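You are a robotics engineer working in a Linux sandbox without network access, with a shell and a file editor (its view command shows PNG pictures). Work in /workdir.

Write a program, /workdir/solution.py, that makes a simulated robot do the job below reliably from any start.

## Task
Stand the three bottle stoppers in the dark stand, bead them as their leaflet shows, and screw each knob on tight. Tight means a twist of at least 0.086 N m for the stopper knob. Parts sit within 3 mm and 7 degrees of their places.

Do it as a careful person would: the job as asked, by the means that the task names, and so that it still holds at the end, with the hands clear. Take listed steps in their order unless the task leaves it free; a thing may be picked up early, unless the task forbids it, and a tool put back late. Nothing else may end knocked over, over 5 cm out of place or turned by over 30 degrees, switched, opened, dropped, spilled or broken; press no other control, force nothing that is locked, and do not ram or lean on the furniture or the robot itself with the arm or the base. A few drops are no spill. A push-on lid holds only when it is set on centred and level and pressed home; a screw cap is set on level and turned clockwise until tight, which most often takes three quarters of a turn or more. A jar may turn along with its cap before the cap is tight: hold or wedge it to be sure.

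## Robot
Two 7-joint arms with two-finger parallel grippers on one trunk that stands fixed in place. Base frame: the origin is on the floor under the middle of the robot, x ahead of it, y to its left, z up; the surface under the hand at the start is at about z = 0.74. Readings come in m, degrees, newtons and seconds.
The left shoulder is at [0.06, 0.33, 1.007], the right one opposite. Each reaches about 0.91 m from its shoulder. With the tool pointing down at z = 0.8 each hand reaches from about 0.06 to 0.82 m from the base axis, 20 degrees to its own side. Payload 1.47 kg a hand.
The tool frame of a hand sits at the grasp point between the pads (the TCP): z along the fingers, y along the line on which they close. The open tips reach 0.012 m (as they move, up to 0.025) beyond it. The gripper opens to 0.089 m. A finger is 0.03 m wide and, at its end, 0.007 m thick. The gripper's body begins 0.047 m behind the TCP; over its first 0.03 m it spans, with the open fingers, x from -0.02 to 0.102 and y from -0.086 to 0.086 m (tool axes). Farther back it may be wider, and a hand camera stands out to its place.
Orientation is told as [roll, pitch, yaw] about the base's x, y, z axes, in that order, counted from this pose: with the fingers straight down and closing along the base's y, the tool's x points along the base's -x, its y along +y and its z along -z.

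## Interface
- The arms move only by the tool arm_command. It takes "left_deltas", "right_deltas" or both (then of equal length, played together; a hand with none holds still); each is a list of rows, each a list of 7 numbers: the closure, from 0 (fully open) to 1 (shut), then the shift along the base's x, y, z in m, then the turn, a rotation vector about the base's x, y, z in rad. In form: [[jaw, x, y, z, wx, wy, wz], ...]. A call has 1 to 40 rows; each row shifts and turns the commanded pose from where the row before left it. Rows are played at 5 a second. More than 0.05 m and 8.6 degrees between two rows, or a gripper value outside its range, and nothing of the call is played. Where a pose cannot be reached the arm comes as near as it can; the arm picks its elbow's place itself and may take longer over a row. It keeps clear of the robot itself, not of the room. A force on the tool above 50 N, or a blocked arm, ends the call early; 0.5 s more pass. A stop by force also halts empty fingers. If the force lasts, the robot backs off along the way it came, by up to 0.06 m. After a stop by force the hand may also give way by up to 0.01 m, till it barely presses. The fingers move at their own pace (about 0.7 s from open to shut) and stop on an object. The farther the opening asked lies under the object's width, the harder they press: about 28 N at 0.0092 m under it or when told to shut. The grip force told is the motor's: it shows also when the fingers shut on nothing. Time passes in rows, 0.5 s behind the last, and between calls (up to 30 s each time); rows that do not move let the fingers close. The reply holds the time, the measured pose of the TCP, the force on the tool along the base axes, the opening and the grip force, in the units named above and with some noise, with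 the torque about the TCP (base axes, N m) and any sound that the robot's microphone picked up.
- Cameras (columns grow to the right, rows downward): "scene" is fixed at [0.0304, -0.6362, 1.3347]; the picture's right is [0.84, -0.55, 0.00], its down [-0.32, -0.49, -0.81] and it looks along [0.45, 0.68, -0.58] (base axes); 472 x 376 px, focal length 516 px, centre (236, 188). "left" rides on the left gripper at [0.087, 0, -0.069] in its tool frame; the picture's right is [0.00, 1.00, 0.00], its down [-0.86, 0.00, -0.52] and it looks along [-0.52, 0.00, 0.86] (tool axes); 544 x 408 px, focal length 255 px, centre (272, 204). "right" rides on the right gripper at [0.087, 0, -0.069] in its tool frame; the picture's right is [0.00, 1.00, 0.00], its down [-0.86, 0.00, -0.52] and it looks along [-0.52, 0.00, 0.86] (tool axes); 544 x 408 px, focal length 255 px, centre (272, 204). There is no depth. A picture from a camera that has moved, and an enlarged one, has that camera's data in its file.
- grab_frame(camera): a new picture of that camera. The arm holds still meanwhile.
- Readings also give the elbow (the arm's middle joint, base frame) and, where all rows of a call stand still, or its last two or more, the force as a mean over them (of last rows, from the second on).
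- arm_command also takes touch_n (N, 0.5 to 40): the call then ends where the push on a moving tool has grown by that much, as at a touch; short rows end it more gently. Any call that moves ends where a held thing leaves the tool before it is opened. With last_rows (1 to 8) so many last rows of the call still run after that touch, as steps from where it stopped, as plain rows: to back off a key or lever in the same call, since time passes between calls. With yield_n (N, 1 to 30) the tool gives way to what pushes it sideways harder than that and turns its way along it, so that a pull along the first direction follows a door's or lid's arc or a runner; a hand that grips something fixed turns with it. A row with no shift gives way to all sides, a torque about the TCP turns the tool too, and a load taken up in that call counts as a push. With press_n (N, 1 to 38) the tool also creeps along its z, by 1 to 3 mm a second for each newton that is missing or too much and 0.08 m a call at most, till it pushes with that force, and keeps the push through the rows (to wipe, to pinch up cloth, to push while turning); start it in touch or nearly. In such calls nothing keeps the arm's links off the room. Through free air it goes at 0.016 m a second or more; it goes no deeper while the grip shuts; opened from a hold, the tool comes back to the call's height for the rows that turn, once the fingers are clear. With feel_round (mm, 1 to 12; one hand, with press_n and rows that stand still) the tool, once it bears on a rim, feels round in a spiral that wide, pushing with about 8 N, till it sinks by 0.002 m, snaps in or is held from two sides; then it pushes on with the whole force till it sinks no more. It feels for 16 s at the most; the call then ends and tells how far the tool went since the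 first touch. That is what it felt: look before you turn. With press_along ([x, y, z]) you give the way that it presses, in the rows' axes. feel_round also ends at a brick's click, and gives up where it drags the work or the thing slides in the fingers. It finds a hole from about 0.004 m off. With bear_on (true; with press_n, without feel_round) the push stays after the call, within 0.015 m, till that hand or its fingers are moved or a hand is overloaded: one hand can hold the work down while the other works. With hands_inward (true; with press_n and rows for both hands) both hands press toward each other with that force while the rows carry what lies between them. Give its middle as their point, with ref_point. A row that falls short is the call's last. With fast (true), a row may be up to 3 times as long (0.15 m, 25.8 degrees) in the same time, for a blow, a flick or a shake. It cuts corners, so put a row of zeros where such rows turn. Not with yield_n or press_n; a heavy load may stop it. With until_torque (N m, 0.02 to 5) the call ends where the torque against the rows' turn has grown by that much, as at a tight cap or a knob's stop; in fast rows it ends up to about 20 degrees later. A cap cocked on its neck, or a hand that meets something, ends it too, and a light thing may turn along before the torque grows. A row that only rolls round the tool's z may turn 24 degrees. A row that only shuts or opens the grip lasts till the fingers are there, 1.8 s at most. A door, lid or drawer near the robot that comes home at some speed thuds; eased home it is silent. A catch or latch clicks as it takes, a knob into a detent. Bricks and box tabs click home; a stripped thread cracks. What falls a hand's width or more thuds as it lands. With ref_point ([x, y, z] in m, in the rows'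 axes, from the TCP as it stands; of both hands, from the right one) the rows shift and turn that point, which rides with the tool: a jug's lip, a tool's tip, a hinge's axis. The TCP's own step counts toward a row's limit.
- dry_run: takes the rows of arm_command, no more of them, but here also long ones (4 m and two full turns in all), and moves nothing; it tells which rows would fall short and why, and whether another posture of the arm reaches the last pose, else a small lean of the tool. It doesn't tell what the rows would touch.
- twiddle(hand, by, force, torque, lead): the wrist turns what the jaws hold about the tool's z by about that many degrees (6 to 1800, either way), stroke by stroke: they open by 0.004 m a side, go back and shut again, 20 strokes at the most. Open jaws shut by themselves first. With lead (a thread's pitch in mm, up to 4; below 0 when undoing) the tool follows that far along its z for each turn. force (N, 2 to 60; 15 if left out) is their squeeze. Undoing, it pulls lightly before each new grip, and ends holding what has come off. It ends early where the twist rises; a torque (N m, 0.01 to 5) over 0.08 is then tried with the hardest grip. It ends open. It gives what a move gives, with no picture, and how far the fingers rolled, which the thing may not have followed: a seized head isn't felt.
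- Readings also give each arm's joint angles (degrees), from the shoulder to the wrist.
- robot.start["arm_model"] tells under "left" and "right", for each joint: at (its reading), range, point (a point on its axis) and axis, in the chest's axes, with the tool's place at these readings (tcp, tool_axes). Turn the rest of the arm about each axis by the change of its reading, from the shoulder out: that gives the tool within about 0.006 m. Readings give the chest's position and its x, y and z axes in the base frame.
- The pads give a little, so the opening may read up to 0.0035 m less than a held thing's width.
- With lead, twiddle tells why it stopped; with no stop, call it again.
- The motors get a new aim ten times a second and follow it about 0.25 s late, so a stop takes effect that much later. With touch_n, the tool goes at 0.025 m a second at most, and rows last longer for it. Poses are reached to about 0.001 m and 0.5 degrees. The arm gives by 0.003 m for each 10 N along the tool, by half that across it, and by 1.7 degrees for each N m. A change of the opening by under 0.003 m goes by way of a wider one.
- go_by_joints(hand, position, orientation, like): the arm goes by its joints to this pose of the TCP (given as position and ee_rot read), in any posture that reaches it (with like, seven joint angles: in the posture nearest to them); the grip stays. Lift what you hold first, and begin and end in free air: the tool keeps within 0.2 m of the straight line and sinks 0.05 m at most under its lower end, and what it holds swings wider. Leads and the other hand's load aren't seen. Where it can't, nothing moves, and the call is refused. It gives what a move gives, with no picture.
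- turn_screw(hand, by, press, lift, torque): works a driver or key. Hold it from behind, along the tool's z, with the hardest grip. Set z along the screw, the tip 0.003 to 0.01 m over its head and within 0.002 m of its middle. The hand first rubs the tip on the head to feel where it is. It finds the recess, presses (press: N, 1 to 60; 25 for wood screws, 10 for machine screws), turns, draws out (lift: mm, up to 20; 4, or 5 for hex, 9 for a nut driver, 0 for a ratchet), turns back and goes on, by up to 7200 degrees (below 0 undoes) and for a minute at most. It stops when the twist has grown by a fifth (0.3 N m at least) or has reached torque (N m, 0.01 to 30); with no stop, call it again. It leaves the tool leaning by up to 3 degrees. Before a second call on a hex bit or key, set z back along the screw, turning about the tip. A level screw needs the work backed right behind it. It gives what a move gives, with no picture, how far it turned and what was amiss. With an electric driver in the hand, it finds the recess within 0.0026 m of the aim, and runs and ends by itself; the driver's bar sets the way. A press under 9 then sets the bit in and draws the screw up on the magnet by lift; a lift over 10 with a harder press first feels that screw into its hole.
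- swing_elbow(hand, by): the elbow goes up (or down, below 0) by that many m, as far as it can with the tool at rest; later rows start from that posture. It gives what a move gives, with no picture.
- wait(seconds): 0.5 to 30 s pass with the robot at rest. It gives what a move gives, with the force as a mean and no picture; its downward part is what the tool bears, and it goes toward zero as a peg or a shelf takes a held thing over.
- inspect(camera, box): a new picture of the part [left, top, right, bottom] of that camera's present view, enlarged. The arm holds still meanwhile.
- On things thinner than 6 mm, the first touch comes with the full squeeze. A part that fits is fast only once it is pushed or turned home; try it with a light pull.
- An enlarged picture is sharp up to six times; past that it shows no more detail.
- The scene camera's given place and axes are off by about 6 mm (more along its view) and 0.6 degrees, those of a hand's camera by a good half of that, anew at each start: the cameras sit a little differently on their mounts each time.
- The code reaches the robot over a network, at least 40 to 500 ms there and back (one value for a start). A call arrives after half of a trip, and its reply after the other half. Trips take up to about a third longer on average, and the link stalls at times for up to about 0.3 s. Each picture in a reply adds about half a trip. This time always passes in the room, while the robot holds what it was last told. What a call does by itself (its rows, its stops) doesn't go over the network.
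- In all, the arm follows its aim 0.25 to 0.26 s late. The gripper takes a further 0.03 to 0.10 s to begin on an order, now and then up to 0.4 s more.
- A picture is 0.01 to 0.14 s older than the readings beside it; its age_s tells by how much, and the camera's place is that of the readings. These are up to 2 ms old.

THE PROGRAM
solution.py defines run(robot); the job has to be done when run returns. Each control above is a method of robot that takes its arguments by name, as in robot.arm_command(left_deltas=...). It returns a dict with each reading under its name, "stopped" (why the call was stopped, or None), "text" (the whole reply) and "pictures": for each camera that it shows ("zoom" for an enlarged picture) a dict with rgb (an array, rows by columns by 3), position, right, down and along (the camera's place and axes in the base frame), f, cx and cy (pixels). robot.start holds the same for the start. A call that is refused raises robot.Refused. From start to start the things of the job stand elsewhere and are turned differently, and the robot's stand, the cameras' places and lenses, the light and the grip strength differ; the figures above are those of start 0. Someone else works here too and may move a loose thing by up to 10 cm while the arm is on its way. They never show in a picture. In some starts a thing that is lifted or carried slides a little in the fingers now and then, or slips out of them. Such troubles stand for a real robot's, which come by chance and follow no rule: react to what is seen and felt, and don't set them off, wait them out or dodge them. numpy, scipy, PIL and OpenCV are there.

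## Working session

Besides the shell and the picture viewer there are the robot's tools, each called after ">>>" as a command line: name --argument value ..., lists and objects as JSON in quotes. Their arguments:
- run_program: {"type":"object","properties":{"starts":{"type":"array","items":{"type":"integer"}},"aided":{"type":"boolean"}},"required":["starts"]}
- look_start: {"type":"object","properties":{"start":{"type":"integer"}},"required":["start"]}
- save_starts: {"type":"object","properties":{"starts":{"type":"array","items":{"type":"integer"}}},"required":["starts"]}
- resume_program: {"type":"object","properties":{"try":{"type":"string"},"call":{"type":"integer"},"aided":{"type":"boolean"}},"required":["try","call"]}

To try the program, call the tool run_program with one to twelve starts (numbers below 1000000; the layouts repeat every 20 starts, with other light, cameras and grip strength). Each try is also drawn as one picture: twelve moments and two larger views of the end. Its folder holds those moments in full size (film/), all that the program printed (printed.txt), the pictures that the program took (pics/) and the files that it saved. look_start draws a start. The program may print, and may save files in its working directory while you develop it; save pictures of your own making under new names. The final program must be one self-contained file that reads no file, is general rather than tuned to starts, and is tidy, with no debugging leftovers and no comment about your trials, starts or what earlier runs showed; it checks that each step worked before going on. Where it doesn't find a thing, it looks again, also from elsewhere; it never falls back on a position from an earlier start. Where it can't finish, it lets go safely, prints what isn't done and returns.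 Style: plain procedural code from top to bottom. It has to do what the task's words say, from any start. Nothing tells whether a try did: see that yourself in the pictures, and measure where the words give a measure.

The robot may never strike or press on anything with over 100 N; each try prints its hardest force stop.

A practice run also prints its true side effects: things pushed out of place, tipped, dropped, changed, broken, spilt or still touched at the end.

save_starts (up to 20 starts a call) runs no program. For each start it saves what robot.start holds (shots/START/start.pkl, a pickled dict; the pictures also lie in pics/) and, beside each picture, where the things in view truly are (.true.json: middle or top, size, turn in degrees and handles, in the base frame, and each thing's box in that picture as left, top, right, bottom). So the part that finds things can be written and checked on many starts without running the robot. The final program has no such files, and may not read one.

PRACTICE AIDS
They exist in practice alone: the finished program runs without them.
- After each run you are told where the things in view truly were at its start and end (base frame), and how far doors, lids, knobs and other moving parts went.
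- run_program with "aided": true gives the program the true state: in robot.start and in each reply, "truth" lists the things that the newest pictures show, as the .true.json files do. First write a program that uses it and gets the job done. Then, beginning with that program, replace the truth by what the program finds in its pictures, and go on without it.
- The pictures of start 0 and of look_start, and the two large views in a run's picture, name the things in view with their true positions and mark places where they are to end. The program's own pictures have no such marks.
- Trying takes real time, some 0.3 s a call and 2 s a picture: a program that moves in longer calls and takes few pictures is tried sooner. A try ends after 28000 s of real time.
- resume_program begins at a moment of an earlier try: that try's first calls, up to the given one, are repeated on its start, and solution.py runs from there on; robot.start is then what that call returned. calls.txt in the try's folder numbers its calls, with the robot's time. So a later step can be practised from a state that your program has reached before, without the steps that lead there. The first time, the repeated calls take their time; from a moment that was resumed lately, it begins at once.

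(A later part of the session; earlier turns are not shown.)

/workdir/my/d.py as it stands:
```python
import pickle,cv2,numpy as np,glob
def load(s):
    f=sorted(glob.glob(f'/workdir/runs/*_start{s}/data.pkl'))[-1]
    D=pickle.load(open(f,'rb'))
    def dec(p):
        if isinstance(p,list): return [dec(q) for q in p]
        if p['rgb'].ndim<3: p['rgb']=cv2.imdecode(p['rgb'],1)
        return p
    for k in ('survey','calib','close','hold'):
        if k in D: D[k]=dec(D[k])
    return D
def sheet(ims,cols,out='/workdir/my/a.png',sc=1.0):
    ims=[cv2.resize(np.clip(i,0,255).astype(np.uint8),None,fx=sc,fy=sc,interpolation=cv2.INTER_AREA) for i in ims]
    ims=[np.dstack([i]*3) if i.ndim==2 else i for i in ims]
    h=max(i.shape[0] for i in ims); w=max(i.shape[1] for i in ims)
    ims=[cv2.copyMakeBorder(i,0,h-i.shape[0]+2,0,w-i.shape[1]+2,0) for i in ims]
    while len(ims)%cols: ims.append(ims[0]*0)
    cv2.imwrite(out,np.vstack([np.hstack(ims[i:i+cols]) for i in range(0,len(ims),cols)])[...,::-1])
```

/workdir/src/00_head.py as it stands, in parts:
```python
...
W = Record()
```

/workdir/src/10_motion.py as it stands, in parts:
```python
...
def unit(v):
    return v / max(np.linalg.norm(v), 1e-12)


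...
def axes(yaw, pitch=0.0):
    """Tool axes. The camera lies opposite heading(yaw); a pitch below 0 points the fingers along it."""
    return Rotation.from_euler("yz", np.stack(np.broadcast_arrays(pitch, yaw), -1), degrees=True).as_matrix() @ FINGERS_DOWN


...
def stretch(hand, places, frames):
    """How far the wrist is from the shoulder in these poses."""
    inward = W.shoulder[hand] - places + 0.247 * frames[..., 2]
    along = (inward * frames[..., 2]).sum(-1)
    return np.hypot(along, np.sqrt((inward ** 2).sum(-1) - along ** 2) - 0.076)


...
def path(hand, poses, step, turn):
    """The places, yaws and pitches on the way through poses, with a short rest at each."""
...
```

```bash
cd /workdir; cat src/50_locate.py; cat my/n10.py; ls runs | tail -20; python - <<'E'
import pickle
s=pickle.load(open('shots/0/start.pkl','rb')) if __import__('os').path.exists('shots/0/start.pkl') else None
print(s['arm_model'] if s else 'none')
E
```

```text
# ---------------------------------------------------------------- knowing where things are

def overviews():
    """Pictures from high above that cover the work place. Both hands begin and end parked."""
    pictures = []
    for hand, rows in (("right", (-0.24, -0.07)), ("left", (0.28, 0.1))):
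        arm = W.arm[hand]
        arm.jaw = arm.jaw if arm.held else 0
        for x, y in ((0.31, rows[0]), (0.58, rows[0]), (0.58, rows[1]), (0.31, rows[1])):
            place = np.array([x, y, 1.14]) - axes(180, 17) @ CAMERA_AT + W.failures * W.random.uniform(-1, 1, 3) * [0.01, 0.01, 0]
            go(hand, (place, wrist_yaw(hand, place, 180), 17))
            pictures.append(snap(hand, np.tile(W.view[hand].size, 2) * [0.193, 0, 0.807, 0.613]))
            if arm.held:
                load = combinations((-0.017, 0.017), (-0.024, 0.024), (0, present_balls(hand)[:, 2].max() + 0.005)).T
                pictures[-1].hidden = [place + load @ arm.axes.T]
        go(hand, (rest_place(hand), wrist_yaw(hand, rest_place(hand), 180), 0))
        take_rest_posture(hand)
    return pictures


def survey(pictures):
    """Find the stand, the stoppers, the loose parts and what stands about them."""
    map_mat(pictures)
    find_block(pictures, W.stand)
    find_block(pictures, W.holder)
    stoppers = [stopper for stopper in W.stoppers if carrier(stopper) is None]
    for stopper in stoppers:
        stopper.centre, stopper.axis = seat(W.stand if stopper.placed else W.holder, stopper.number), UP

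    rods = [block for stopper in stoppers for block in posts(stopper)]
    blocks = [W.stand, W.holder, *rods]
    map_ground(top_view(pictures, TABLE + 0.011, ["white"], blocks))
    likely = np.exp(-(W.off_mat / 0.12) ** 2) * ~ndimage.binary_dilation(W.leaflet, iterations=4)
    W.things = stoppers + find_parts(pictures, np.minimum(W.ground, BOARD_TOP), likely, blocks)
    if W.failures:
        holes = [post(seat(block, number), 0.013, 1) for block in (W.stand, W.holder) for number in range(3)]
        W.things += find_parts(pictures, STAND.top, 0.7 * (covered(W.stand, W.holder) & ~covered(*holes)), rods)
    map_room()


def calibrate(hand, pictures):
    """Measure how a hand's camera sits on its mount, and where the stand is, from the stand's three holes."""
    middle = wrist_middle(hand, W.stand.centre)
    pictures = [picture for picture in pictures if picture.hand == hand]
    pictures += [look(hand, W.stand.centre, 0.07, slant, middle + turn) for turn, slant in ((-130, 30), (-45, 20), (45, 30), (130, 20))]
    park(hand)

    def holes(x, y, yaw):
        return np.array([x, y, STAND.top - 0.0008]) + np.outer([-1, 0, 1], STAND.spacing * heading(yaw))

    guess = np.r_[np.zeros(6), W.stand.centre[:2], W.stand.yaw]
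    sightings = []
    for picture, (number, hole) in itertools.product(pictures, enumerate(holes(*guess[6:]))):
        pixel = project(picture, hole)
        if (pixel > 30).all() and (pixel < np.array(picture.rgb.shape[1::-1]) - 30).all():
            seen = fit(HOLE, [picture], hole, [UP], [0.012, 0.012, 0])
            sightings += [(picture, number, project(picture, seen.centre))] * int(seen.score > 0.1)

    def misses(values):
        W.mount[hand] = values[:6]
        pixels = [(project(picture, holes(*values[6:])[number]) - pixel) / picture.f for picture, number, pixel in sightings]
        return np.r_[200 * np.ravel(pixels), 0.15 * values[:6] / np.repeat([0.003, 0.006], 3)]

    best = least_squares(misses, guess, x_scale=[0.001] * 8 + [1], loss="soft_l1", f_scale=0.2).x
    if len(sightings) < 8 or np.median(np.abs(misses(best))) > 0.5:
        W.mount[hand] = np.zeros(6)
        raise Trouble("the holes of the stand are not where they seemed to be")
    W.stand.centre[:2], W.stand.yaw = best[6:8], best[8]


def directions(count, kind):
    """Evenly spread directions for the axis of a part; a bead needs only the upper half."""
    rise = 1 - 2 * (np.arange(count if kind == "knob" else count // 2) + 0.5) / count
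    return [UP, *(np.sqrt(1 - rise ** 2)[:, None] * heading(137.508 * np.arange(len(rise))) + np.outer(rise, UP))]


def rest_pose(kind, pictures, near):
    """How a part of this kind lies near a place."""
    shape = SHAPE[kind]
    rough = fit(shape, pictures, near, directions(24, kind), 0.007, 8)
    pose = fit(shape, pictures, rough.centre, directions(160, kind), 0.002, 6)
    pose.kind = kind
    return pose


def examine(hand, part):
    """Look closely at a loose part and settle its kind and pose. Returns whether it is there."""
    map_room(part)
    near = plumb(part, (STAND.top if part.centre[2] > STAND.top else TABLE + 0.005) + SHAPE[part.kind].height / 2)
    kinds = GREY if part.kind in GREY else (part.kind,)
    pictures = [look(hand, near, 0.03, slant) for slant in (0, 30)]
    poses = [rest_pose(kind, pictures, near) for kind in kinds]
    pose = max(poses, key=lambda pose: pose.score + 0.05 * (pose.kind == "knob"))
    if lean(pose.kind, pose.axis) >= 7 or pose.score < SURE[pose.kind]:
        yaw = W.arm[hand].yaw
        pictures += [look(hand, near, 0.03, 45, yaw + turn) for turn in (100, -100)]
        poses = [rest_pose(kind, pictures, near) for kind in kinds]
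        pose = max(poses, key=lambda pose: pose.score + 0.05 * (pose.kind == "knob"))
    if pose.score < SURE[pose.kind] / (2 if W.off_mat[cell(near)] < 0.05 else 1):
        return False

    part.kind, part.centre, part.axis = pose.kind, pose.centre, UP if lean(pose.kind, pose.axis) < 7 else pose.axis
    resting = np.array([TABLE, BOARD_TOP, STAND.top]) + extent(SHAPE[part.kind], -part.axis[2])
    if np.abs(resting - part.centre[2]).min() < 0.003:
        part.centre[2] = resting[np.abs(resting - part.centre[2]).argmin()]
    own_patch = (np.linalg.norm(map_places(part.centre[2]) - part.centre, axis=2) < 0.024) & (W.ground == np.float32(CLUTTER_TOP))
    W.ground[own_patch] = TABLE
    map_room(part)
    return True


def locate(kind, shape, picture, centre, axis, slack):
    """Where a thing is in one picture, near where it should be."""
    seen = fit(shape, [picture], centre, [axis], slack)
    if seen.score < SURE[kind] / 2:
        raise Trouble(f"the {kind} is not where it should be")
    return seen.centre


def find_stopper(hand, stopper):
    """Look at a stopper and settle its place."""
    map_room(stopper)
    picture = look(hand, stopper.centre + 0.025 * stopper.axis, 0.045, 30)
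    stopper.centre = locate("stopper", upper_end(stopper), picture, stopper.centre, stopper.axis, [0.009, 0.009, 0])


def nearer_hand(thing):
    return min(HANDS, key=lambda hand: np.linalg.norm(thing.centre - W.shoulder[hand]))


def find_fallen_stopper(stopper):
    """Look closely at what might be a stopper that lies about, until one is found, and settle its pose."""
    rods = [block for other in W.stoppers if other is not stopper for block in posts(other)]
    about_middle = turned(1000 * CONE_AND_HEAD.profile + [0, 20], CONE_AND_HEAD.creases)
    ways = -axes(*combinations(range(0, 360, 10), (55, 77, 92)))[..., 2]
    for patch in find_grey_patches(overviews(), rods)[:3]:
        hand = nearer_hand(patch)
        make_way(hand)
        yaw = wrist_middle(hand, patch.centre)
        pictures = [look(hand, patch.centre, 0.07, slant, yaw + turn) for turn, slant in ((-110, 30), (0, 15), (110, 30))]
        seen = fit(about_middle, pictures, patch.centre, ways, 0.02, 3)
        if seen.score > 0.4 * SURE["stopper"]:
            stopper.centre, stopper.axis = seen.centre + 0.02 * seen.axis, seen.axis
            spine = stopper.centre + np.outer(np.linspace(-0.06, 0.06, 25), stopper.axis)
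            W.things = [thing for thing in W.things if thing.kind not in GREY or cdist([thing.centre[:2]], spine[:, :2]).min() > 0.011]
            return
    raise Trouble("the stopper is nowhere to be seen")


def seek_stopper(stopper):
    """Find a stopper that may have slipped: in its hole of the stand or of the holder, or else lying about."""
    for block in (W.stand, W.holder):
        stopper.centre, stopper.placed = seat(block, stopper.number), block is W.stand
        make_way(nearer_hand(stopper))
        try:
            find_stopper(nearer_hand(stopper), stopper)
            return
        except Trouble:
            park(nearer_hand(stopper))
    find_fallen_stopper(stopper)
from w import *
import re
W.shoulder={'left':np.array([0.06,0.33,1.007]),'right':np.array([0.06,-0.33,1.007])}
rows=[]
for f in sorted(glob.glob('/workdir/runs/0[23]*/log.txt')):
    for l in open(f):
        m=re.search(r'at (\w+) (left|right) \[(.*?)\] yaw (\S+) pitch (\S+).*J \[(.*)\]',l)
        if m:
            who,hand=m[1],m[2]; place=np.array(m[3].split(),float)/1000; yaw,pitch=float(m[4]),float(m[5]); J=np.array(m[6].split(),float)
            z=axes(yaw,pitch)[:,2]; wrist=place-0.247*z; v=wrist-W.shoulder[hand]; d=np.linalg.norm(v)
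            out=z@unit(v)
            g=np.arccos(np.clip((d*d+0.35**2-0.298**2)/(2*d*0.35),-1,1)); u=unit(v); dn=unit(-UP+(UP@u)*u)
            fore=np.cos(g)*u+np.sin(g)*dn; below=np.cos(g)*dn-np.sin(g)*u
            rows.append((f[14:26],who,hand,pitch,d,out,np.degrees(np.arccos(z@fore)),np.degrees(np.arcsin(z@below)),J))
print(len(rows))
hi=[r for r in rows if r[3]>=30 and not (r[0]=='032_start163' and r[8][5]<0 and r[1]!='set_down')]
print(len(hi))
for r in sorted(hi,key=lambda r:r[8][5])[:45]: print(r[0],r[1][:8],r[2][0],'p%d d%.2f out %.2f ang %d below %d'%r[3:8],r[8].astype(int))
print([ (r[0],r[1],r[3],r[8]) for r in rows if r[3]<30 and r[8][5]<20 and r[0]!='032_start163'])
028_start193
028_start195
028_start199
029_start191
029_start195
030_start191
031_start181
031_start182
031_start183
031_start187
031_start189
031_start195
032_start160
032_start161
032_start162
032_start163
032_start164
032_start165
032_start167
032_start169
{'left': {'at': [80.76, -35.61, -46.89, 122.45, -25.4, 84.18, -137.42], 'range': [[-175.0, 175.0], [-116.0, 118.0], [-175.0, 175.0], [-3.0, 181.0], [-175.0, 175.0], [-95.0, 178.0], [-175.0, 175.0]], 'point': [[0.06, 0.33, 0.0], [0.06, 0.33, 0.0], [0.0326, 0.4984, 0.2382], [0.0751, 0.4758, 0.2591], [0.3539, 0.2652, 0.2944], [0.3539, 0.2652, 0.2944], [0.4101, 0.2139, 0.1975]], 'axis': [[0.0, 0.0, -1.0], [0.987, 0.1606, 0.0], [0.0935, -0.5747, -0.813], [0.5792, 0.6956, -0.4251], [-0.7336, 0.6722, 0.1004], [0.6757, 0.7372, 0.0019], [-0.0021, -0.0007, 1.0]], 'slides': [False, False, False, False, False, False, False], 'tcp': [0.4104, 0.214, 0.0477], 'tool_axes': [[-1.0, -0.0013, -0.0021], [-0.0013, 1.0, 0.0007], [0.0021, 0.0007, -1.0]]}, 'right': {'at': [30.79, -4.12, 0.17, 107.91, 0.01, 76.2, -149.07], 'range': [[-175.0, 175.0], [-116.0, 118.0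], [-175.0, 175.0], [-3.0, 181.0], [-175.0, 175.0], [-95.0, 178.0], [-175.0, 175.0]], 'point': [[0.06, -0.33, 0.0], [0.06, -0.33, 0.0], [0.0419, -0.3408, 0.2922], [0.0868, -0.3138, 0.296], [0.3879, -0.1332, 0.2896], [0.3879, -0.1332, 0.2896], [0.4531, -0.0941, 0.1926]], 'axis': [[0.0, 0.0, 1.0], [-0.5119, 0.8591, 0.0], [-0.0617, -0.0367, 0.9974], [-0.5144, 0.8576, -0.0002], [0.8328, 0.4995, -0.2385], [-0.5144, 0.8576, -0.0001], [0.0, -0.0001, -1.0]], 'slides': [False, False, False, False, False, False, False], 'tcp': [0.4531, -0.0942, 0.0428], 'tool_axes': [[-1.0, -0.0004, 0.0], [-0.0004, 1.0, -0.0001], [0.0, -0.0001, -1.0]]}}
```

```bash
cd /workdir; grep -n -v "fit#" runs/032_start163/log.txt | cut -c1-260 | awk '/set_down/{c++} {print}' | grep -n -B8 -A14 "J \[ *63  *41" | head -60; cd my; python n10.py | cut -c1-160 | head -50
```

```text
28-51: 697.7 survey stand [415.   0.] 146 holder [615. -27.] wh0.82(555,-182) wh0.77(653,267) go0.76(545,81) wh0.70(595,187) go0.69(416,-272) gr0.68(338,-113) bl0.63(612,135) wh0.60(547,18) kn0.57(674,142) re0.57(393,-59) go0.56(398,110) kn0.55(655,-167) or0.55(3
29-56: 810.0 !!  standing stopper 3 no clear pose is in reach ['draw_stopper', 'go_to_best', 'go_to_best']
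30-57: 843.6 survey stand [416.   0.] 145 holder [616. -27.] wh0.81(555,-182) go0.79(545,81) wh0.77(654,267) go0.75(398,110) go0.71(509,184) gr0.70(338,-113) go0.69(416,-272) bl0.67(612,135) kn0.65(655,-167) kn0.62(674,142) kn0.62(591,188) or0.56(339,-224) re0.52
31-63: 989.4 !!  standing stopper 3 no clear pose is in reach ['draw_stopper', 'go_to_best', 'go_to_best']
32-64:1020.8 survey stand [416.   0.] 145 holder [616. -27.] go0.79(545,81) wh0.78(555,-182) wh0.77(654,266) go0.76(509,184) go0.75(399,111) wh0.74(595,187) go0.73(415,-272) gr0.71(338,-113) bl0.61(612,135) or0.56(339,-224) wh0.56(548,18) kn0.54(654,-166) kn0.53(
33-69:1141.2 !!  standing stopper 3 no clear pose is in reach ['draw_stopper', 'go_to_best', 'go_to_best']
34-70:1141.2 == green bead on stopper 3 MB 362 real 1668
35-73:1168.4   at fetch right [ 340. -111.  804.] yaw -85 pitch 20 cost 22.6 off [-2.8 -1.8  0.3] J [  31   -6    3  158   44   25 -100]
36:75:1186.8   at set_down right [330. -60. 797.] yaw -179 pitch 60 cost 2.1 off [-0.3  0.3 -0. ] J [ 63  41  20 148  78 -74   4]
37-76:1203.7   REFUSED go_by_joints {'hand': 'right', 'position': [0.33, -0.42, 1.1], 'orientation': [0, 0, 180], 'like': [-20, -35, 0, 125, 0, 90, 0]} it found no way there; nothing moved [5.0, -38.8, -15.1, 127.2, -9.6, 90.8, -6.9] [75.7, -33.8, -58.9, 106.3, 1
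38-78:1217.6   at fetch right [340. -61. 798.] yaw -179 pitch 0 cost 6.4 off [0.7 0.  0.5] J [ 175  -47 -111  117  126  -57  -88]
39-80:1229.1 !!  green bead on stopper 3 no clear pose is in reach ['over_rod', 'go_to_best', 'go_to_best']
40-81:1233.6   REFUSED go_by_joints {'hand': 'right', 'position': [0.33, -0.42, 1.1], 'orientation': [0, 0, 180], 'like': [-20, -35, 0, 125, 0, 90, 0]} it found no way there; nothing moved [5.0, -38.8, -15.1, 127.2, -9.6, 90.8, -6.9] [80.3, -38.1, -58.8, 106.6, 1
41-82:1246.5   REFUSED go_by_joints {'hand': 'right', 'position': [0.33, -0.42, 1.1], 'orientation': [0, 0, 180], 'like': [-20, -35, 0, 125, 0, 90, 0]} it found no way there; nothing moved [5.0, -38.8, -15.1, 127.2, -9.6, 90.8, -6.9] [79.4, -38.9, -59.0, 106.9, 1
42-83:1259.9 survey stand [415.   0.] 145 holder [616. -27.] go0.83(545,81) go0.81(398,110) wh0.80(555,-182) wh0.79(653,267) wh0.68(595,188) go0.63(509,184) wh0.63(548,19) bl0.62(612,135) kn0.62(655,-167) go0.61(414,-271) kn0.58(673,143) re0.55(393,-59) or0.53(33
43-84:1289.5   REFUSED go_by_joints {'hand': 'right', 'position': [0.33, -0.42, 1.1], 'orientation': [0, 0, 180], 'like': [-20, -35, 0, 125, 0, 90, 0]} it found no way there; nothing moved [4.8, -39.0, -15.1, 127.3, -9.4, 90.6, -7.3] [79.4, -39.0, -58.9, 106.9, 1
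44-85:1302.3   REFUSED go_by_joints {'hand': 'right', 'position': [0.33, -0.42, 1.1], 'orientation': [0, 0, 180], 'like': [-20, -35, 0, 125, 0, 90, 0]} it found no way there; nothing moved [4.8, -38.9, -15.1, 127.3, -9.3, 90.6, -7.2] [78.4, -38.4, -58.7, 106.9, 1
45-86:1315.2 survey stand [415.   0.] 146 holder [616. -27.] go0.84(544,81) wh0.81(555,-181) wh0.78(653,267) go0.73(399,110) wh0.72(595,188) wh0.64(548,18) go0.64(415,-272) bl0.62(612,135) or0.57(339,-224) kn0.56(654,-166) re0.55(393,-59) go0.55(509,185) kn0.55(6
46-87:1346.5   REFUSED go_by_joints {'hand': 'right', 'position': [0.33, -0.42, 1.1], 'orientation': [0, 0, 180], 'like': [-20, -35, 0, 125, 0, 90, 0]} it found no way there; nothing moved [5.6, -39.1, -15.4, 127.4, -9.9, 90.7, -6.7] [78.5, -38.4, -58.7, 106.9, 1
47-88:1359.5   REFUSED go_by_joints {'hand': 'right', 'position': [0.33, -0.42, 1.1], 'orientation': [0, 0, 180], 'like': [-20, -35, 0, 125, 0, 90, 0]} it found no way there; nothing moved [5.6, -39.1, -15.5, 127.4, -9.9, 90.6, -6.7] [73.9, -33.1, -59.9, 105.9, 1
48-89:1372.3 survey stand [415.   0.] 146 holder [616. -27.] wh0.84(653,267) go0.80(545,81) wh0.80(555,-182) go0.75(398,110) go0.74(415,-272) wh0.70(595,187) wh0.66(548,18) kn0.66(655,-167) go0.62(509,184) bl0.61(612,135) kn0.59(674,142) re0.57(393,-57) or0.56(33
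49-90:1410.5   REFUSED go_by_joints {'hand': 'right', 'position': [0.33, -0.42, 1.1], 'orientation': [0, 0, 180], 'like': [-20, -35, 0, 125, 0, 90, 0]} it found no way there; nothing moved [5.0, -39.0, -15.1, 127.4, -9.5, 90.6, -6.8] [175.6, -71.9, -105.6, 37.7, 
50-91:1420.6   REFUSED go_by_joints {'hand': 'right', 'position': [0.33, -0.42, 1.1], 'orientation': [0, 0, 180], 'like': [-20, -35, 0, 125, 0, 90, 0]} it found no way there; nothing moved [5.0, -39.0, -15.1, 127.4, -9.5, 90.6, -6.8] [100.2, -59.2, -82.0, 122.3, 
1634
30
024_start143 set_down r p65 d0.34 out 0.05 ang 68 below 13 [ 65  48  19 134  93 -79   1]
032_start163 set_down r p60 d0.29 out 0.34 ang 57 below -1 [ 63  41  20 148  78 -74   4]
022_start123 fetch r p50 d0.28 out 0.41 ang 44 below 0 [-34 -54  97 164 -28 -11 105]
032_start164 fetch r p60 d0.25 out 0.03 ang 63 below 15 [  66  -45  -94  172   43   21 -141]
032_start164 draw_sto r p42 d0.33 out 0.40 ang 33 below 8 [  32    3   -3  146   96   25 -128]
020_start103 fetch r p30 d0.31 out 0.06 ang 42 below 27 [  68   -8  -40  158   56   28 -119]
027_start177 fetch r p60 d0.38 out -0.08 ang 69 below 24 [  79  -66 -110  148  -11   29 -100]
022_start123 fetch r p30 d0.31 out 0.05 ang 43 below 28 [  50   -6  -21  158   59   30 -121]
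024_start143 set_down l p65 d0.36 out 0.46 ang 58 below -8 [ -48  -38  122  139 -101   30  169]
027_start163 fetch r p60 d0.42 out -0.06 ang 71 below 24 [ 121  -58 -111  140   10   30 -113]
020_start103 fetch r p70 d0.44 out -0.12 ang 79 below 21 [ 113  -81 -112  136  -15   36 -100]
020_start103 fetch r p70 d0.44 out -0.12 ang 79 below 21 [ 113  -80 -113  136  -14   36 -101]
020_start103 fetch r p70 d0.43 out -0.12 ang 79 below 21 [-69  87  68 136 -24  38 -93]
024_start148 fetch l p60 d0.55 out 0.50 ang 49 below 7 [ 62  44 -16  97 -86  38 133]
032_start163 set_down r p65 d0.48 out 0.19 ang 66 below 10 [-60 -43 135 120 -65  40 142]
032_start161 set_down r p65 d0.35 out -0.18 ang 74 below 27 [-31 -43 113 152 -33  41 139]
032_start164 draw_sto r p58 d0.35 out 0.31 ang 54 below 4 [ -24   13   38  143   93   44 -148]
032_start163 draw_sto l p59 d0.53 out -0.17 ang 81 below 32 [ 126  -58 -115  115    9   47 -108]
032_start164 draw_sto l p48 d0.21 out -0.08 ang 57 below 25 [ 83 -26  14 176 -62  50 140]
020_start109 set_down r p65 d0.32 out 0.95 ang 48 below -43 [ -91  -24  139  144  161   52 -158]
028_start185 fetch l p60 d0.21 out 0.24 ang 59 below 1 [ 25  -5  48 170 -96  54 166]
032_start164 set_down l p65 d0.22 out 0.27 ang 64 below -2 [ 48   2  44 170 -99  64 170]
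032_start161 draw_sto r p58 d0.37 out -0.05 ang 68 below 23 [   4   10  -10  143   73   65 -149]
022_start123 set_down r p30 d0.46 out -0.24 ang 67 below 53 [-32  28  58 126 -55  68 151]
032_start161 draw_sto r p59 d0.45 out -0.17 ang 76 below 31 [   2   21   -4  129   64   70 -149]
027_start173 look r p30 d0.57 out -0.46 ang 94 below 64 [-59 -49 103 100  19  77 100]
028_start183 set_down l p65 d0.36 out 0.47 ang 57 below -9 [  21   34   55  143 -119   80  151]
027_start169 fetch r p60 d0.48 out 0.06 ang 69 below 20 [ 34  38  43 120 -90  84 149]
020_start103 set_down r p70 d0.48 out 0.24 ang 68 below 4 [  38   46  -45  121  110   91 -149]
027_start165 look r p30 d0.31 out -0.67 ang 83 below 67 [ -5 -87  65 154  37  92  76]
[('032_start161', 'fetch', 20.0, array([  5., -12.,  44., 164.,  68.,  14., -78.])), ('032_start161', 'fetch', -20.0, array([  21.,  -17.,    8.,  172.,  -41., 
```

```bash
cd /workdir/my; cat > fk.py <<'E'
from w import *
import pickle
S=pickle.load(open('/workdir/shots/0/start.pkl','rb'))
def fk(hand, angles):
    model = S["arm_model"][hand]
    place, frame = np.array(model["tcp"]), np.array(model["tool_axes"]).T
    for angle, at, point, axis in list(zip(angles, model["at"], model["point"], model["axis"]))[::-1]:
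        turn = Rotation.from_rotvec(np.radians(angle - at) * np.array(axis)).as_matrix()
        place, frame = point + turn @ (place - point), turn @ frame
    return place+S['chest position'], frame
if __name__=='__main__':
    np.set_printoptions(precision=3,suppress=True)
    rest=np.array([-5,-39,15,127,9.6,90.8,7])
    print(fk('left',[5.0, -38.8, -15.1, 127.2, -9.6, 90.8, -6.9]))
    print(fk('right',[63,41,20,148,78,-74,4]), axes(-179,60))
    for J in ([79,-39,-59,107,148,-95,-156],[175.6,-71.9,-105.6,37.7,150,-95,-156]):
      for a in np.linspace(J,rest,9):
        p,f=fk('right',a); print(a.round(),p,f[:,2])
E
python fk.py; grep -h REFUSED ../runs/032_start163/log.txt | cut -c190-400; grep -h REFUSED ../runs/0*/log.txt | wc -l; grep -l REFUSED ../runs/0*/log.txt
```

```text
(array([0.33, 0.42, 1.1 ]), array([[ 1.   ,  0.002, -0.004],
       [ 0.002, -1.   ,  0.003],
       [-0.004, -0.003, -1.   ]]))
(array([ 0.329, -0.065,  0.797]), array([[ 0.502, -0.005,  0.865],
       [ 0.009, -1.   , -0.011],
       [ 0.865,  0.013, -0.502]])) [[ 0.5    0.017  0.866]
 [ 0.009 -1.     0.015]
 [ 0.866  0.    -0.5  ]]
[  79.  -39.  -59.  107.  148.  -95. -156.] [ 0.325 -0.431  1.099] [-0.009  0.01  -1.   ]
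[  68.  -39.  -50.  110.  131.  -72. -136.] [ 0.427 -0.472  1.126] [ 0.514 -0.149 -0.845]
[  58.  -39.  -40.  112.  113.  -49. -115.] [ 0.504 -0.495  1.226] [ 0.868 -0.213 -0.448]
[ 48. -39. -31. 114.  96. -25. -95.] [ 0.536 -0.461  1.35 ] [ 0.997 -0.067 -0.03 ]
[ 37. -39. -22. 117.  79.  -2. -74.] [ 0.526 -0.365  1.434] [0.952 0.257 0.165]
[ 26. -39. -13. 120.  62.  21. -54.] [ 0.496 -0.245  1.427] [0.819 0.574 0.017]
[ 16. -39.  -4. 122.  44.  44. -34.] [ 0.458 -0.164  1.333] [ 0.634  0.666 -0.392]
[  6. -39.   6. 124.  27.  68. -13.] [ 0.407 -0.165  1.201] [ 0.373  0.439 -0.818]
[ -5. -39.  15. 127.  10.  91.   7.] [ 0.33  -0.24   1.103] [ 0.003  0.004 -1.   ]
[ 176.  -72. -106.   38.  150.  -95. -156.] [ 0.527 -0.103  0.946] [-0.328  0.499 -0.802]
[ 153.  -68.  -91.   49.  132.  -72. -136.] [ 0.666 -0.216  0.997] [ 0.305  0.575 -0.759]
[ 130.  -64.  -75.   60.  115.  -49. -115.] [ 0.75  -0.383  1.145] [ 0.838  0.371 -0.4  ]
[108. -60. -60.  71.  97. -25. -95.] [ 0.706 -0.528  1.369] [0.976 0.131 0.176]
[ 85. -55. -45.  82.  80.  -2. -74.] [ 0.545 -0.537  1.58 ] [0.748 0.205 0.631]
[ 63. -51. -30.  94.  62.  21. -54.] [ 0.389 -0.382  1.659] [0.521 0.601 0.606]
[ 40. -47. -15. 105.  45.  44. -34.] [ 0.344 -0.191  1.547] [0.511 0.858 0.046]
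[ 18. -43.  -0. 116.  27.  68. -13.] [ 0.368 -0.138  1.312] [ 0.453  0.586 -0.672]
[ -5. -39.  15. 127.  10.  91.   7.] [ 0.33  -0.24   1.103] [ 0.003  0.004 -1.   ]
-38.8, -15.1, 127.2, -9.6, 90.8, -6.9] [75.7, -33.8, -58.9, 106.3, 151.5, -92.5, -159.7] [-0.0827, 0.3547, 1.2673] [0.0677, -0.4764, 1.2637]
-38.8, -15.1, 127.2, -9.6, 90.8, -6.9] [80.3, -38.1, -58.8, 106.6, 148.2, -94.8, -155.2] [-0.0827, 0.3547, 1.2673] [0.0749, -0.4969, 1.2546]
-38.8, -15.1, 127.2, -9.6, 90.8, -6.9] [79.4, -38.9, -59.0, 106.9, 147.7, -94.8, -156.3] [-0.0827, 0.3547, 1.2673] [0.0732, -0.4967, 1.2511]
-39.0, -15.1, 127.3, -9.4, 90.6, -7.3] [79.4, -39.0, -58.9, 106.9, 147.7, -94.9, -156.1] [-0.0847, 0.3564, 1.2667] [0.0737, -0.4994, 1.2522]
-38.9, -15.1, 127.3, -9.3, 90.6, -7.2] [78.4, -38.4, -58.7, 106.9, 147.9, -94.7, -156.7] [-0.0847, 0.3564, 1.2667] [0.071, -0.4949, 1.2528]
-39.1, -15.4, 127.4, -9.9, 90.7, -6.7] [78.5, -38.4, -58.7, 106.9, 147.9, -94.7, -156.7] [-0.0828, 0.3594, 1.2683] [0.0724, -0.4932, 1.2547]
-39.1, -15.5, 127.4, -9.9, 90.6, -6.7] [73.9, -33.1, -59.9, 105.9, 152.1, -92.0, -162.6] [-0.0828, 0.3594, 1.2683] [0.0654, -0.4756, 1.2642]
-39.0, -15.1, 127.4, -9.5, 90.6, -6.8] [175.6, -71.9, -105.6, 37.7, 113.1, -94.9, -28.3] [-0.0808, 0.3562, 1.2673] [0.346, -0.3003, 1.0853]
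-39.0, -15.1, 127.4, -9.5, 90.6, -6.8] [100.2, -59.2, -82.0, 122.3, 120.4, -79.9, -17.5] [-0.0808, 0.3562, 1.2673] [0.1542, -0.5653, 1.1625]
-39.0, -15.4, 127.4, -9.4, 90.6, -7.4] [100.2, -59.3, -82.0, 122.3, 120.4, -79.8, -17.4] [-0.082, 0.3558, 1.2667] [0.1542, -0.5653, 1.1625]
-38.8, -14.4, 127.4, -9.2, 90.5, -7.5] [100.2, -59.2, -82.0, 122.3, 120.4, -79.8, -17.5] [-0.0833, 0.3513, 1.2677] [0.1542, -0.5653, 1.1625]
-38.8, -14.4, 127.4, -9.2, 90.5, -7.5] [99.6, -57.9, -81.9, 122.7, 121.3, -78.6, -18.1] [-0.0833, 0.3513, 1.2677] [0.1498, -0.5599, 1.1658]
-38.9, -15.3, 127.2, -9.4, 90.8, -7.1] [99.6, -57.9, -81.9, 122.8, 121.3, -78.6, -18.1] [-0.0862, 0.3546, 1.2656] [0.1498, -0.5599, 1.1658]
-38.8, -15.3, 127.2, -9.3, 90.8, -7.1] [99.7, -57.9, -83.2, 121.5, 120.8, -78.5, -19.2] [-0.0845, 0.3556, 1.2678] [0.1521, -0.5619, 1.1677]
-38.9, -15.3, 127.3, -9.4, 90.6, -7.3] [99.7, -57.9, -83.1, 121.6, 120.8, -78.5, -19.1] [-0.0831, 0.3569, 1.2673] [0.1521, -0.5619, 1.1677]
-38.9, -15.3, 127.3, -9.4, 90.6, -7.3] [97.0, -57.2, -83.6, 120.5, 121.8, -78.5, -23.0] [-0.0831, 0.3569, 1.2673] [0.1421, -0.564, 1.1713]
-39.0, -15.0, 127.3, -9.6, 90.6, -6.9] [96.9, -57.2, -83.5, 120.6, 121.8, -78.6, -23.0] [-0.0812, 0.3576, 1.2703] [0.1401, -0.5667, 1.1692]
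-38.9, -15.0, 127.3, -9.6, 90.6, -6.9] [94.3, -57.7, -83.0, 121.4, 121.1, -78.5, -24.3] [-0.0812, 0.3576, 1.2703] [0.1325, -0.5682, 1.1709]
-39.1, -15.3, 127.5, -9.6, 90.5, -7.1] [94.6, -57.9, -83.1, 121.1, 121.2, -78.8, -24.6] [-0.0838, 0.357, 1.2663] [0.1337, -0.5684, 1.1683]
-39.1, -15.3, 127.5, -9.6, 90.5, -7.1] [81.1, -39.0, -58.5, 106.9, 147.5, -94.8, -153.8] [-0.0838, 0.357, 1.2663] [0.0797, -0.4987, 1.2504]
-39.1, -15.3, 127.5, -9.6, 90.5, -7.1] [72.0, -29.4, -60.1, 105.7, 154.8, -90.1, -164.7] [-0.0838, 0.357, 1.2663] [0.0643, -0.4599, 1.2713]
-39.2, -15.2, 127.5, -9.6, 90.6, -7.0] [71.9, -29.5, -60.1, 105.7, 154.8, -90.1, -164.6] [-0.0844, 0.3574, 1.2675] [0.0643, -0.4599, 1.2713]
-39.2, -15.2, 127.5, -9.6, 90.5, -7.0] [77.9, -39.5, -59.2, 107.0, 146.6, -94.7, -157.6] [-0.0844, 0.3574, 1.2675] [0.0674, -0.501, 1.2503]
-39.0, -15.1, 127.4, -9.5, 90.5, -7.1] [78.0, -39.6, -59.2, 107.0, 146.6, -94.7, -157.5] [-0.0813, 0.357, 1.2677] [0.0676, -0.5017, 1.2512]
-39.0, -15.0, 127.4, -9.5, 90.5, -7.1] [78.0, -39.6, -60.0, 106.4, 146.5, -94.9, -158.5] [-0.0813, 0.357, 1.2677] [0.0701, -0.5039, 1.2492]
-38.9, -15.2, 127.4, -9.3, 90.5, -7.0] [175.4, -70.2, -108.6, 36.0, 116.3, -95.8, -30.6] [-0.0812, 0.3547, 1.2645] [0.3413, -0.3014, 1.0917]
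-39.0, -15.1, 127.4, -9.3, 90.5, -7.0] [86.0, -56.5, -74.8, 131.2, 124.8, -78.7, -21.6] [-0.0812, 0.3547, 1.2645] [0.0947, -0.5687, 1.1797]
-39.1, -15.3, 127.4, -9.8, 90.7, -7.0] [86.1, -56.5, -74.8, 131.2, 124.8, -78.7, -21.6] [-0.0816, 0.3586, 1.2674] [0.0947, -0.5687, 1.1797]
-39.0, -15.4, 127.2, -9.7, 90.8, -6.9] [80.2, -38.9, -58.0, 107.7, 147.5, -94.7, -153.7] [-0.0811, 0.3578, 1.2652] [0.0724, -0.4961, 1.2539]
-39.0, -15.4, 127.2, -9.7, 90.8, -6.9] [79.1, -38.7, -58.8, 106.9, 147.6, -94.8, -156.1] [-0.0846, 0.353, 1.2645] [0.0708, -0.4959, 1.2521]
-38.9, -15.1, 127.3, -9.6, 90.7, -7.0] [79.3, -38.7, -58.8, 106.9, 147.5, -94.9, -156.1] [-0.0841, 0.356, 1.2674] [0.0763, -0.498, 1.253]
-38.8, -15.0, 127.3, -9.6, 90.7, -6.9] [77.5, -39.3, -59.1, 106.8, 147.0, -94.8, -157.9] [-0.082, 0.3563, 1.2679] [0.0677, -0.5024, 1.2518]
-38.8, -15.2, 127.3, -9.4, 90.7, -7.1] [80.7, -38.5, -58.0, 107.4, 148.0, -94.7, -153.1] [-0.0822, 0.3563, 1.2676] [0.0744, -0.4982, 1.2533]
-38.8, -15.2, 127.3, -9.4, 90.7, -7.1] [72.5, -32.2, -58.2, 106.9, 153.2, -91.4, -161.7] [-0.0797, 0.3573, 1.266] [0.0624, -0.4698, 1.2678]
34
../runs/032_start163/log.txt
```

```bash
cd /workdir/my; cat > n11.py <<'E'
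from w import *
import re
W.shoulder={'left':np.array([0.06,0.33,1.007]),'right':np.array([0.06,-0.33,1.007])}
rows=[]
for f in sorted(glob.glob('/workdir/runs/0[23]*/log.txt')):
    for l in open(f):
        m=re.search(r'at (\w+) (left|right) \[(.*?)\] yaw (\S+) pitch (\S+).*J \[(.*)\]',l)
        if m:
            who,hand=m[1],m[2]; place=np.array(m[3].split(),float)/1000; yaw,pitch=float(m[4]),float(m[5]); J=np.array(m[6].split(),float)
            fr=axes(yaw,pitch); z=fr[:,2]; wrist=place-0.247*z; v=wrist-W.shoulder[hand]; d=np.linalg.norm(v)
            g=np.degrees(np.arccos(np.clip((d*d+0.35**2-0.298**2)/(2*d*0.35),-1,1)))
            if f[14:26]=='032_start163' and J[5]<0 and who!='set_down': continue
            rows.append((f[14:26],who,hand,pitch,stretch(hand,place,fr),np.degrees(np.arccos(z@unit(v)))-g,J))
r=np.array([(x[4],x[5],x[6][3],x[6][5],x[3]) for x in rows])
print(np.percentile(r[:,0],[0,1,2,5,10,25,50]), np.percentile(r[:,1],[0,1,2,5,10,25,50]))
for x in sorted(rows,key=lambda x:x[4])[:30]: print(x[0],x[1][:8],x[2][0],'p%d reach %.2f bend %d'%x[3:6],x[6].astype(int))
print()
for x in sorted(rows,key=lambda x:x[5])[:25]: print(x[0],x[1][:8],x[2][0],'p%d reach %.2f bend %d'%x[3:6],x[6].astype(int))
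E
python n11.py
```

```text
[0.13 0.17 0.19 0.22 0.26 0.35 0.43] [-33.84  18.97  23.44  32.2   43.56  53.64  70.53]
032_start164 draw_sto l p48 reach 0.13 bend 36 [ 83 -26  14 176 -62  50 140]
028_start185 fetch l p60 reach 0.14 bend 17 [ 25  -5  48 170 -96  54 166]
024_start156 fetch l p0 reach 0.14 bend 42 [ 36 -37   1 180   2  38 -44]
028_start184 fetch l p0 reach 0.14 bend 42 [ 14 -36  14 179  14  37 -16]
024_start148 fetch l p0 reach 0.14 bend 42 [ 18 -36   8 178   8  37 -12]
022_start128 fetch l p0 reach 0.15 bend 42 [ 28 -35  -9 179  -8  37 -12]
027_start165 fetch r p0 reach 0.15 bend 42 [ -5 -36   6 178   7  38  26]
028_start185 fetch r p0 reach 0.15 bend 42 [ -5 -34   6 179   6  36  25]
032_start164 set_down l p65 reach 0.15 bend 16 [ 48   2  44 170 -99  64 170]
024_start156 hold_hea l p-55 reach 0.15 bend 34 [  5 -20  -5 171  75  56  34]
027_start165 look l p15 reach 0.16 bend 69 [ -1 -87 -28 176 -20  78 -34]
028_start181 fetch r p0 reach 0.16 bend 42 [  4 -29  -3 176  -2  34 -26]
024_start148 fetch l p0 reach 0.16 bend 42 [ 25 -30   9 176   8  34 -34]
022_start128 fetch l p0 reach 0.16 bend 42 [ 34 -28  -3 175  -3  33 -16]
024_start146 hold_hea r p-55 reach 0.17 bend 22 [ -4 -17  31 167  94  58  34]
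027_start174 fetch r p0 reach 0.17 bend 42 [ 11 -35  42 173  36  41  18]
028_start191 fetch l p0 reach 0.17 bend 42 [ 12 -29  23 174  20  34  16]
024_start146 look l p0 reach 0.17 bend 84 [  0 -91 -20 173 -20  98 -32]
024_start156 fetch r p0 reach 0.17 bend 42 [ 16 -34  45 172  38  40  24]
032_start161 fetch r p-20 reach 0.17 bend 22 [  21  -17    8  172  -41    6 -123]
032_start164 fetch r p60 reach 0.17 bend 31 [  66  -45  -94  172   43   21 -141]
028_start185 fetch r p0 reach 0.17 bend 42 [ -1 -31  38 172  31  37   7]
027_start165 fetch r p0 reach 0.17 bend 42 [ -1 -31  37 172  31  37   7]
022_start137 fetch r p0 reach 0.18 bend 42 [ -1 -28  20 173  16  34   3]
024_start157 fetch r p0 reach 0.18 bend 42 [   1  -26   16  172   13   34 -135]
027_start177 fetch r p0 reach 0.18 bend 42 [ -7 -28  27 172  22  35  30]
027_start165 look l p0 reach 0.18 bend 78 [  2 -77  -6 173  -6  84   2]
025_start146 fetch r p0 reach 0.18 bend 42 [ 12 -25  -9 173  -7  32 -71]
027_start167 fetch l p0 reach 0.18 bend 42 [  8 -24   8 172   6  32 -40]
027_start165 look l p0 reach 0.18 bend 77 [  2 -76 -14 172 -13  84 -14]

020_start109 set_down r p65 reach 0.30 bend -33 [ -91  -24  139  144  161   52 -158]
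024_start143 hold_hea r p-65 reach 0.21 bend -11 [ -6   2  32 158 132  49  16]
028_start183 hold_hea r p-65 reach 0.21 bend -10 [ -6   3  32 157 132  48  16]
027_start177 hold_hea r p-65 reach 0.23 bend -9 [  12    6   41  155 -132   52  -20]
022_start128 hold_hea l p-60 reach 0.19 bend -7 [  28   -4   15  159 -128   41  -22]
022_start123 fetch r p50 reach 0.21 bend 10 [-34 -54  97 164 -28 -11 105]
028_start183 set_down l p65 reach 0.29 bend 11 [  21   34   55  143 -119   80  151]
027_start170 hold_hea l p-65 reach 0.24 bend 11 [  30    8   26  151 -108   60  -24]
024_start143 set_down l p65 reach 0.30 bend 13 [ -48  -38  122  139 -101   30  169]
032_start164 draw_sto r p42 reach 0.26 bend 14 [  32    3   -3  146   96   25 -128]
032_start163 set_down r p60 reach 0.22 bend 15 [ 63  41  20 148  78 -74   4]
032_start164 set_down l p65 reach 0.15 bend 16 [ 48   2  44 170 -99  64 170]
028_start193 hold_hea l p-65 reach 0.29 bend 16 [  33   16   26  142 -106   62  -28]
028_start199 hold_hea l p-65 reach 0.31 bend 17 [  35   19   32  138 -108   64  -30]
027_start173 hold_hea l p-55 reach 0.26 bend 17 [ 35   5  14 146 -98  46 -36]
028_start185 fetch l p60 reach 0.14 bend 17 [ 25  -5  48 170 -96  54 166]
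027_start167 hold_hea l p-60 reach 0.22 bend 18 [  8   1  10 155  98  53  28]
022_start137 hold_hea l p-60 reach 0.29 bend 19 [  18   14   42  142 -102   59  -34]
025_start157 hold_hea r p-65 reach 0.28 bend 20 [  21   17   44  144 -102   70  -28]
028_start195 hold_hea r p-65 reach 0.25 bend 20 [  19   14   48  148 -100   69  -26]
022_start123 hold_hea l p-60 reach 0.22 bend 21 [  7   1   8 155  94  55  28]
022_start123 hold_hea l p-55 reach 0.23 bend 21 [ 14  -2   5 154  92  48  35]
028_start180 hold_hea l p-60 reach 0.27 bend 21 [ 31  10  41 146 -98  59 -32]
032_start164 draw_sto r p58 reach 0.28 bend 21 [ -24   13   38  143   93   44 -148]
032_start161 fetch r p-20 reach 0.17 bend 22 [  21  -17    8  172  -41    6 -123]
```

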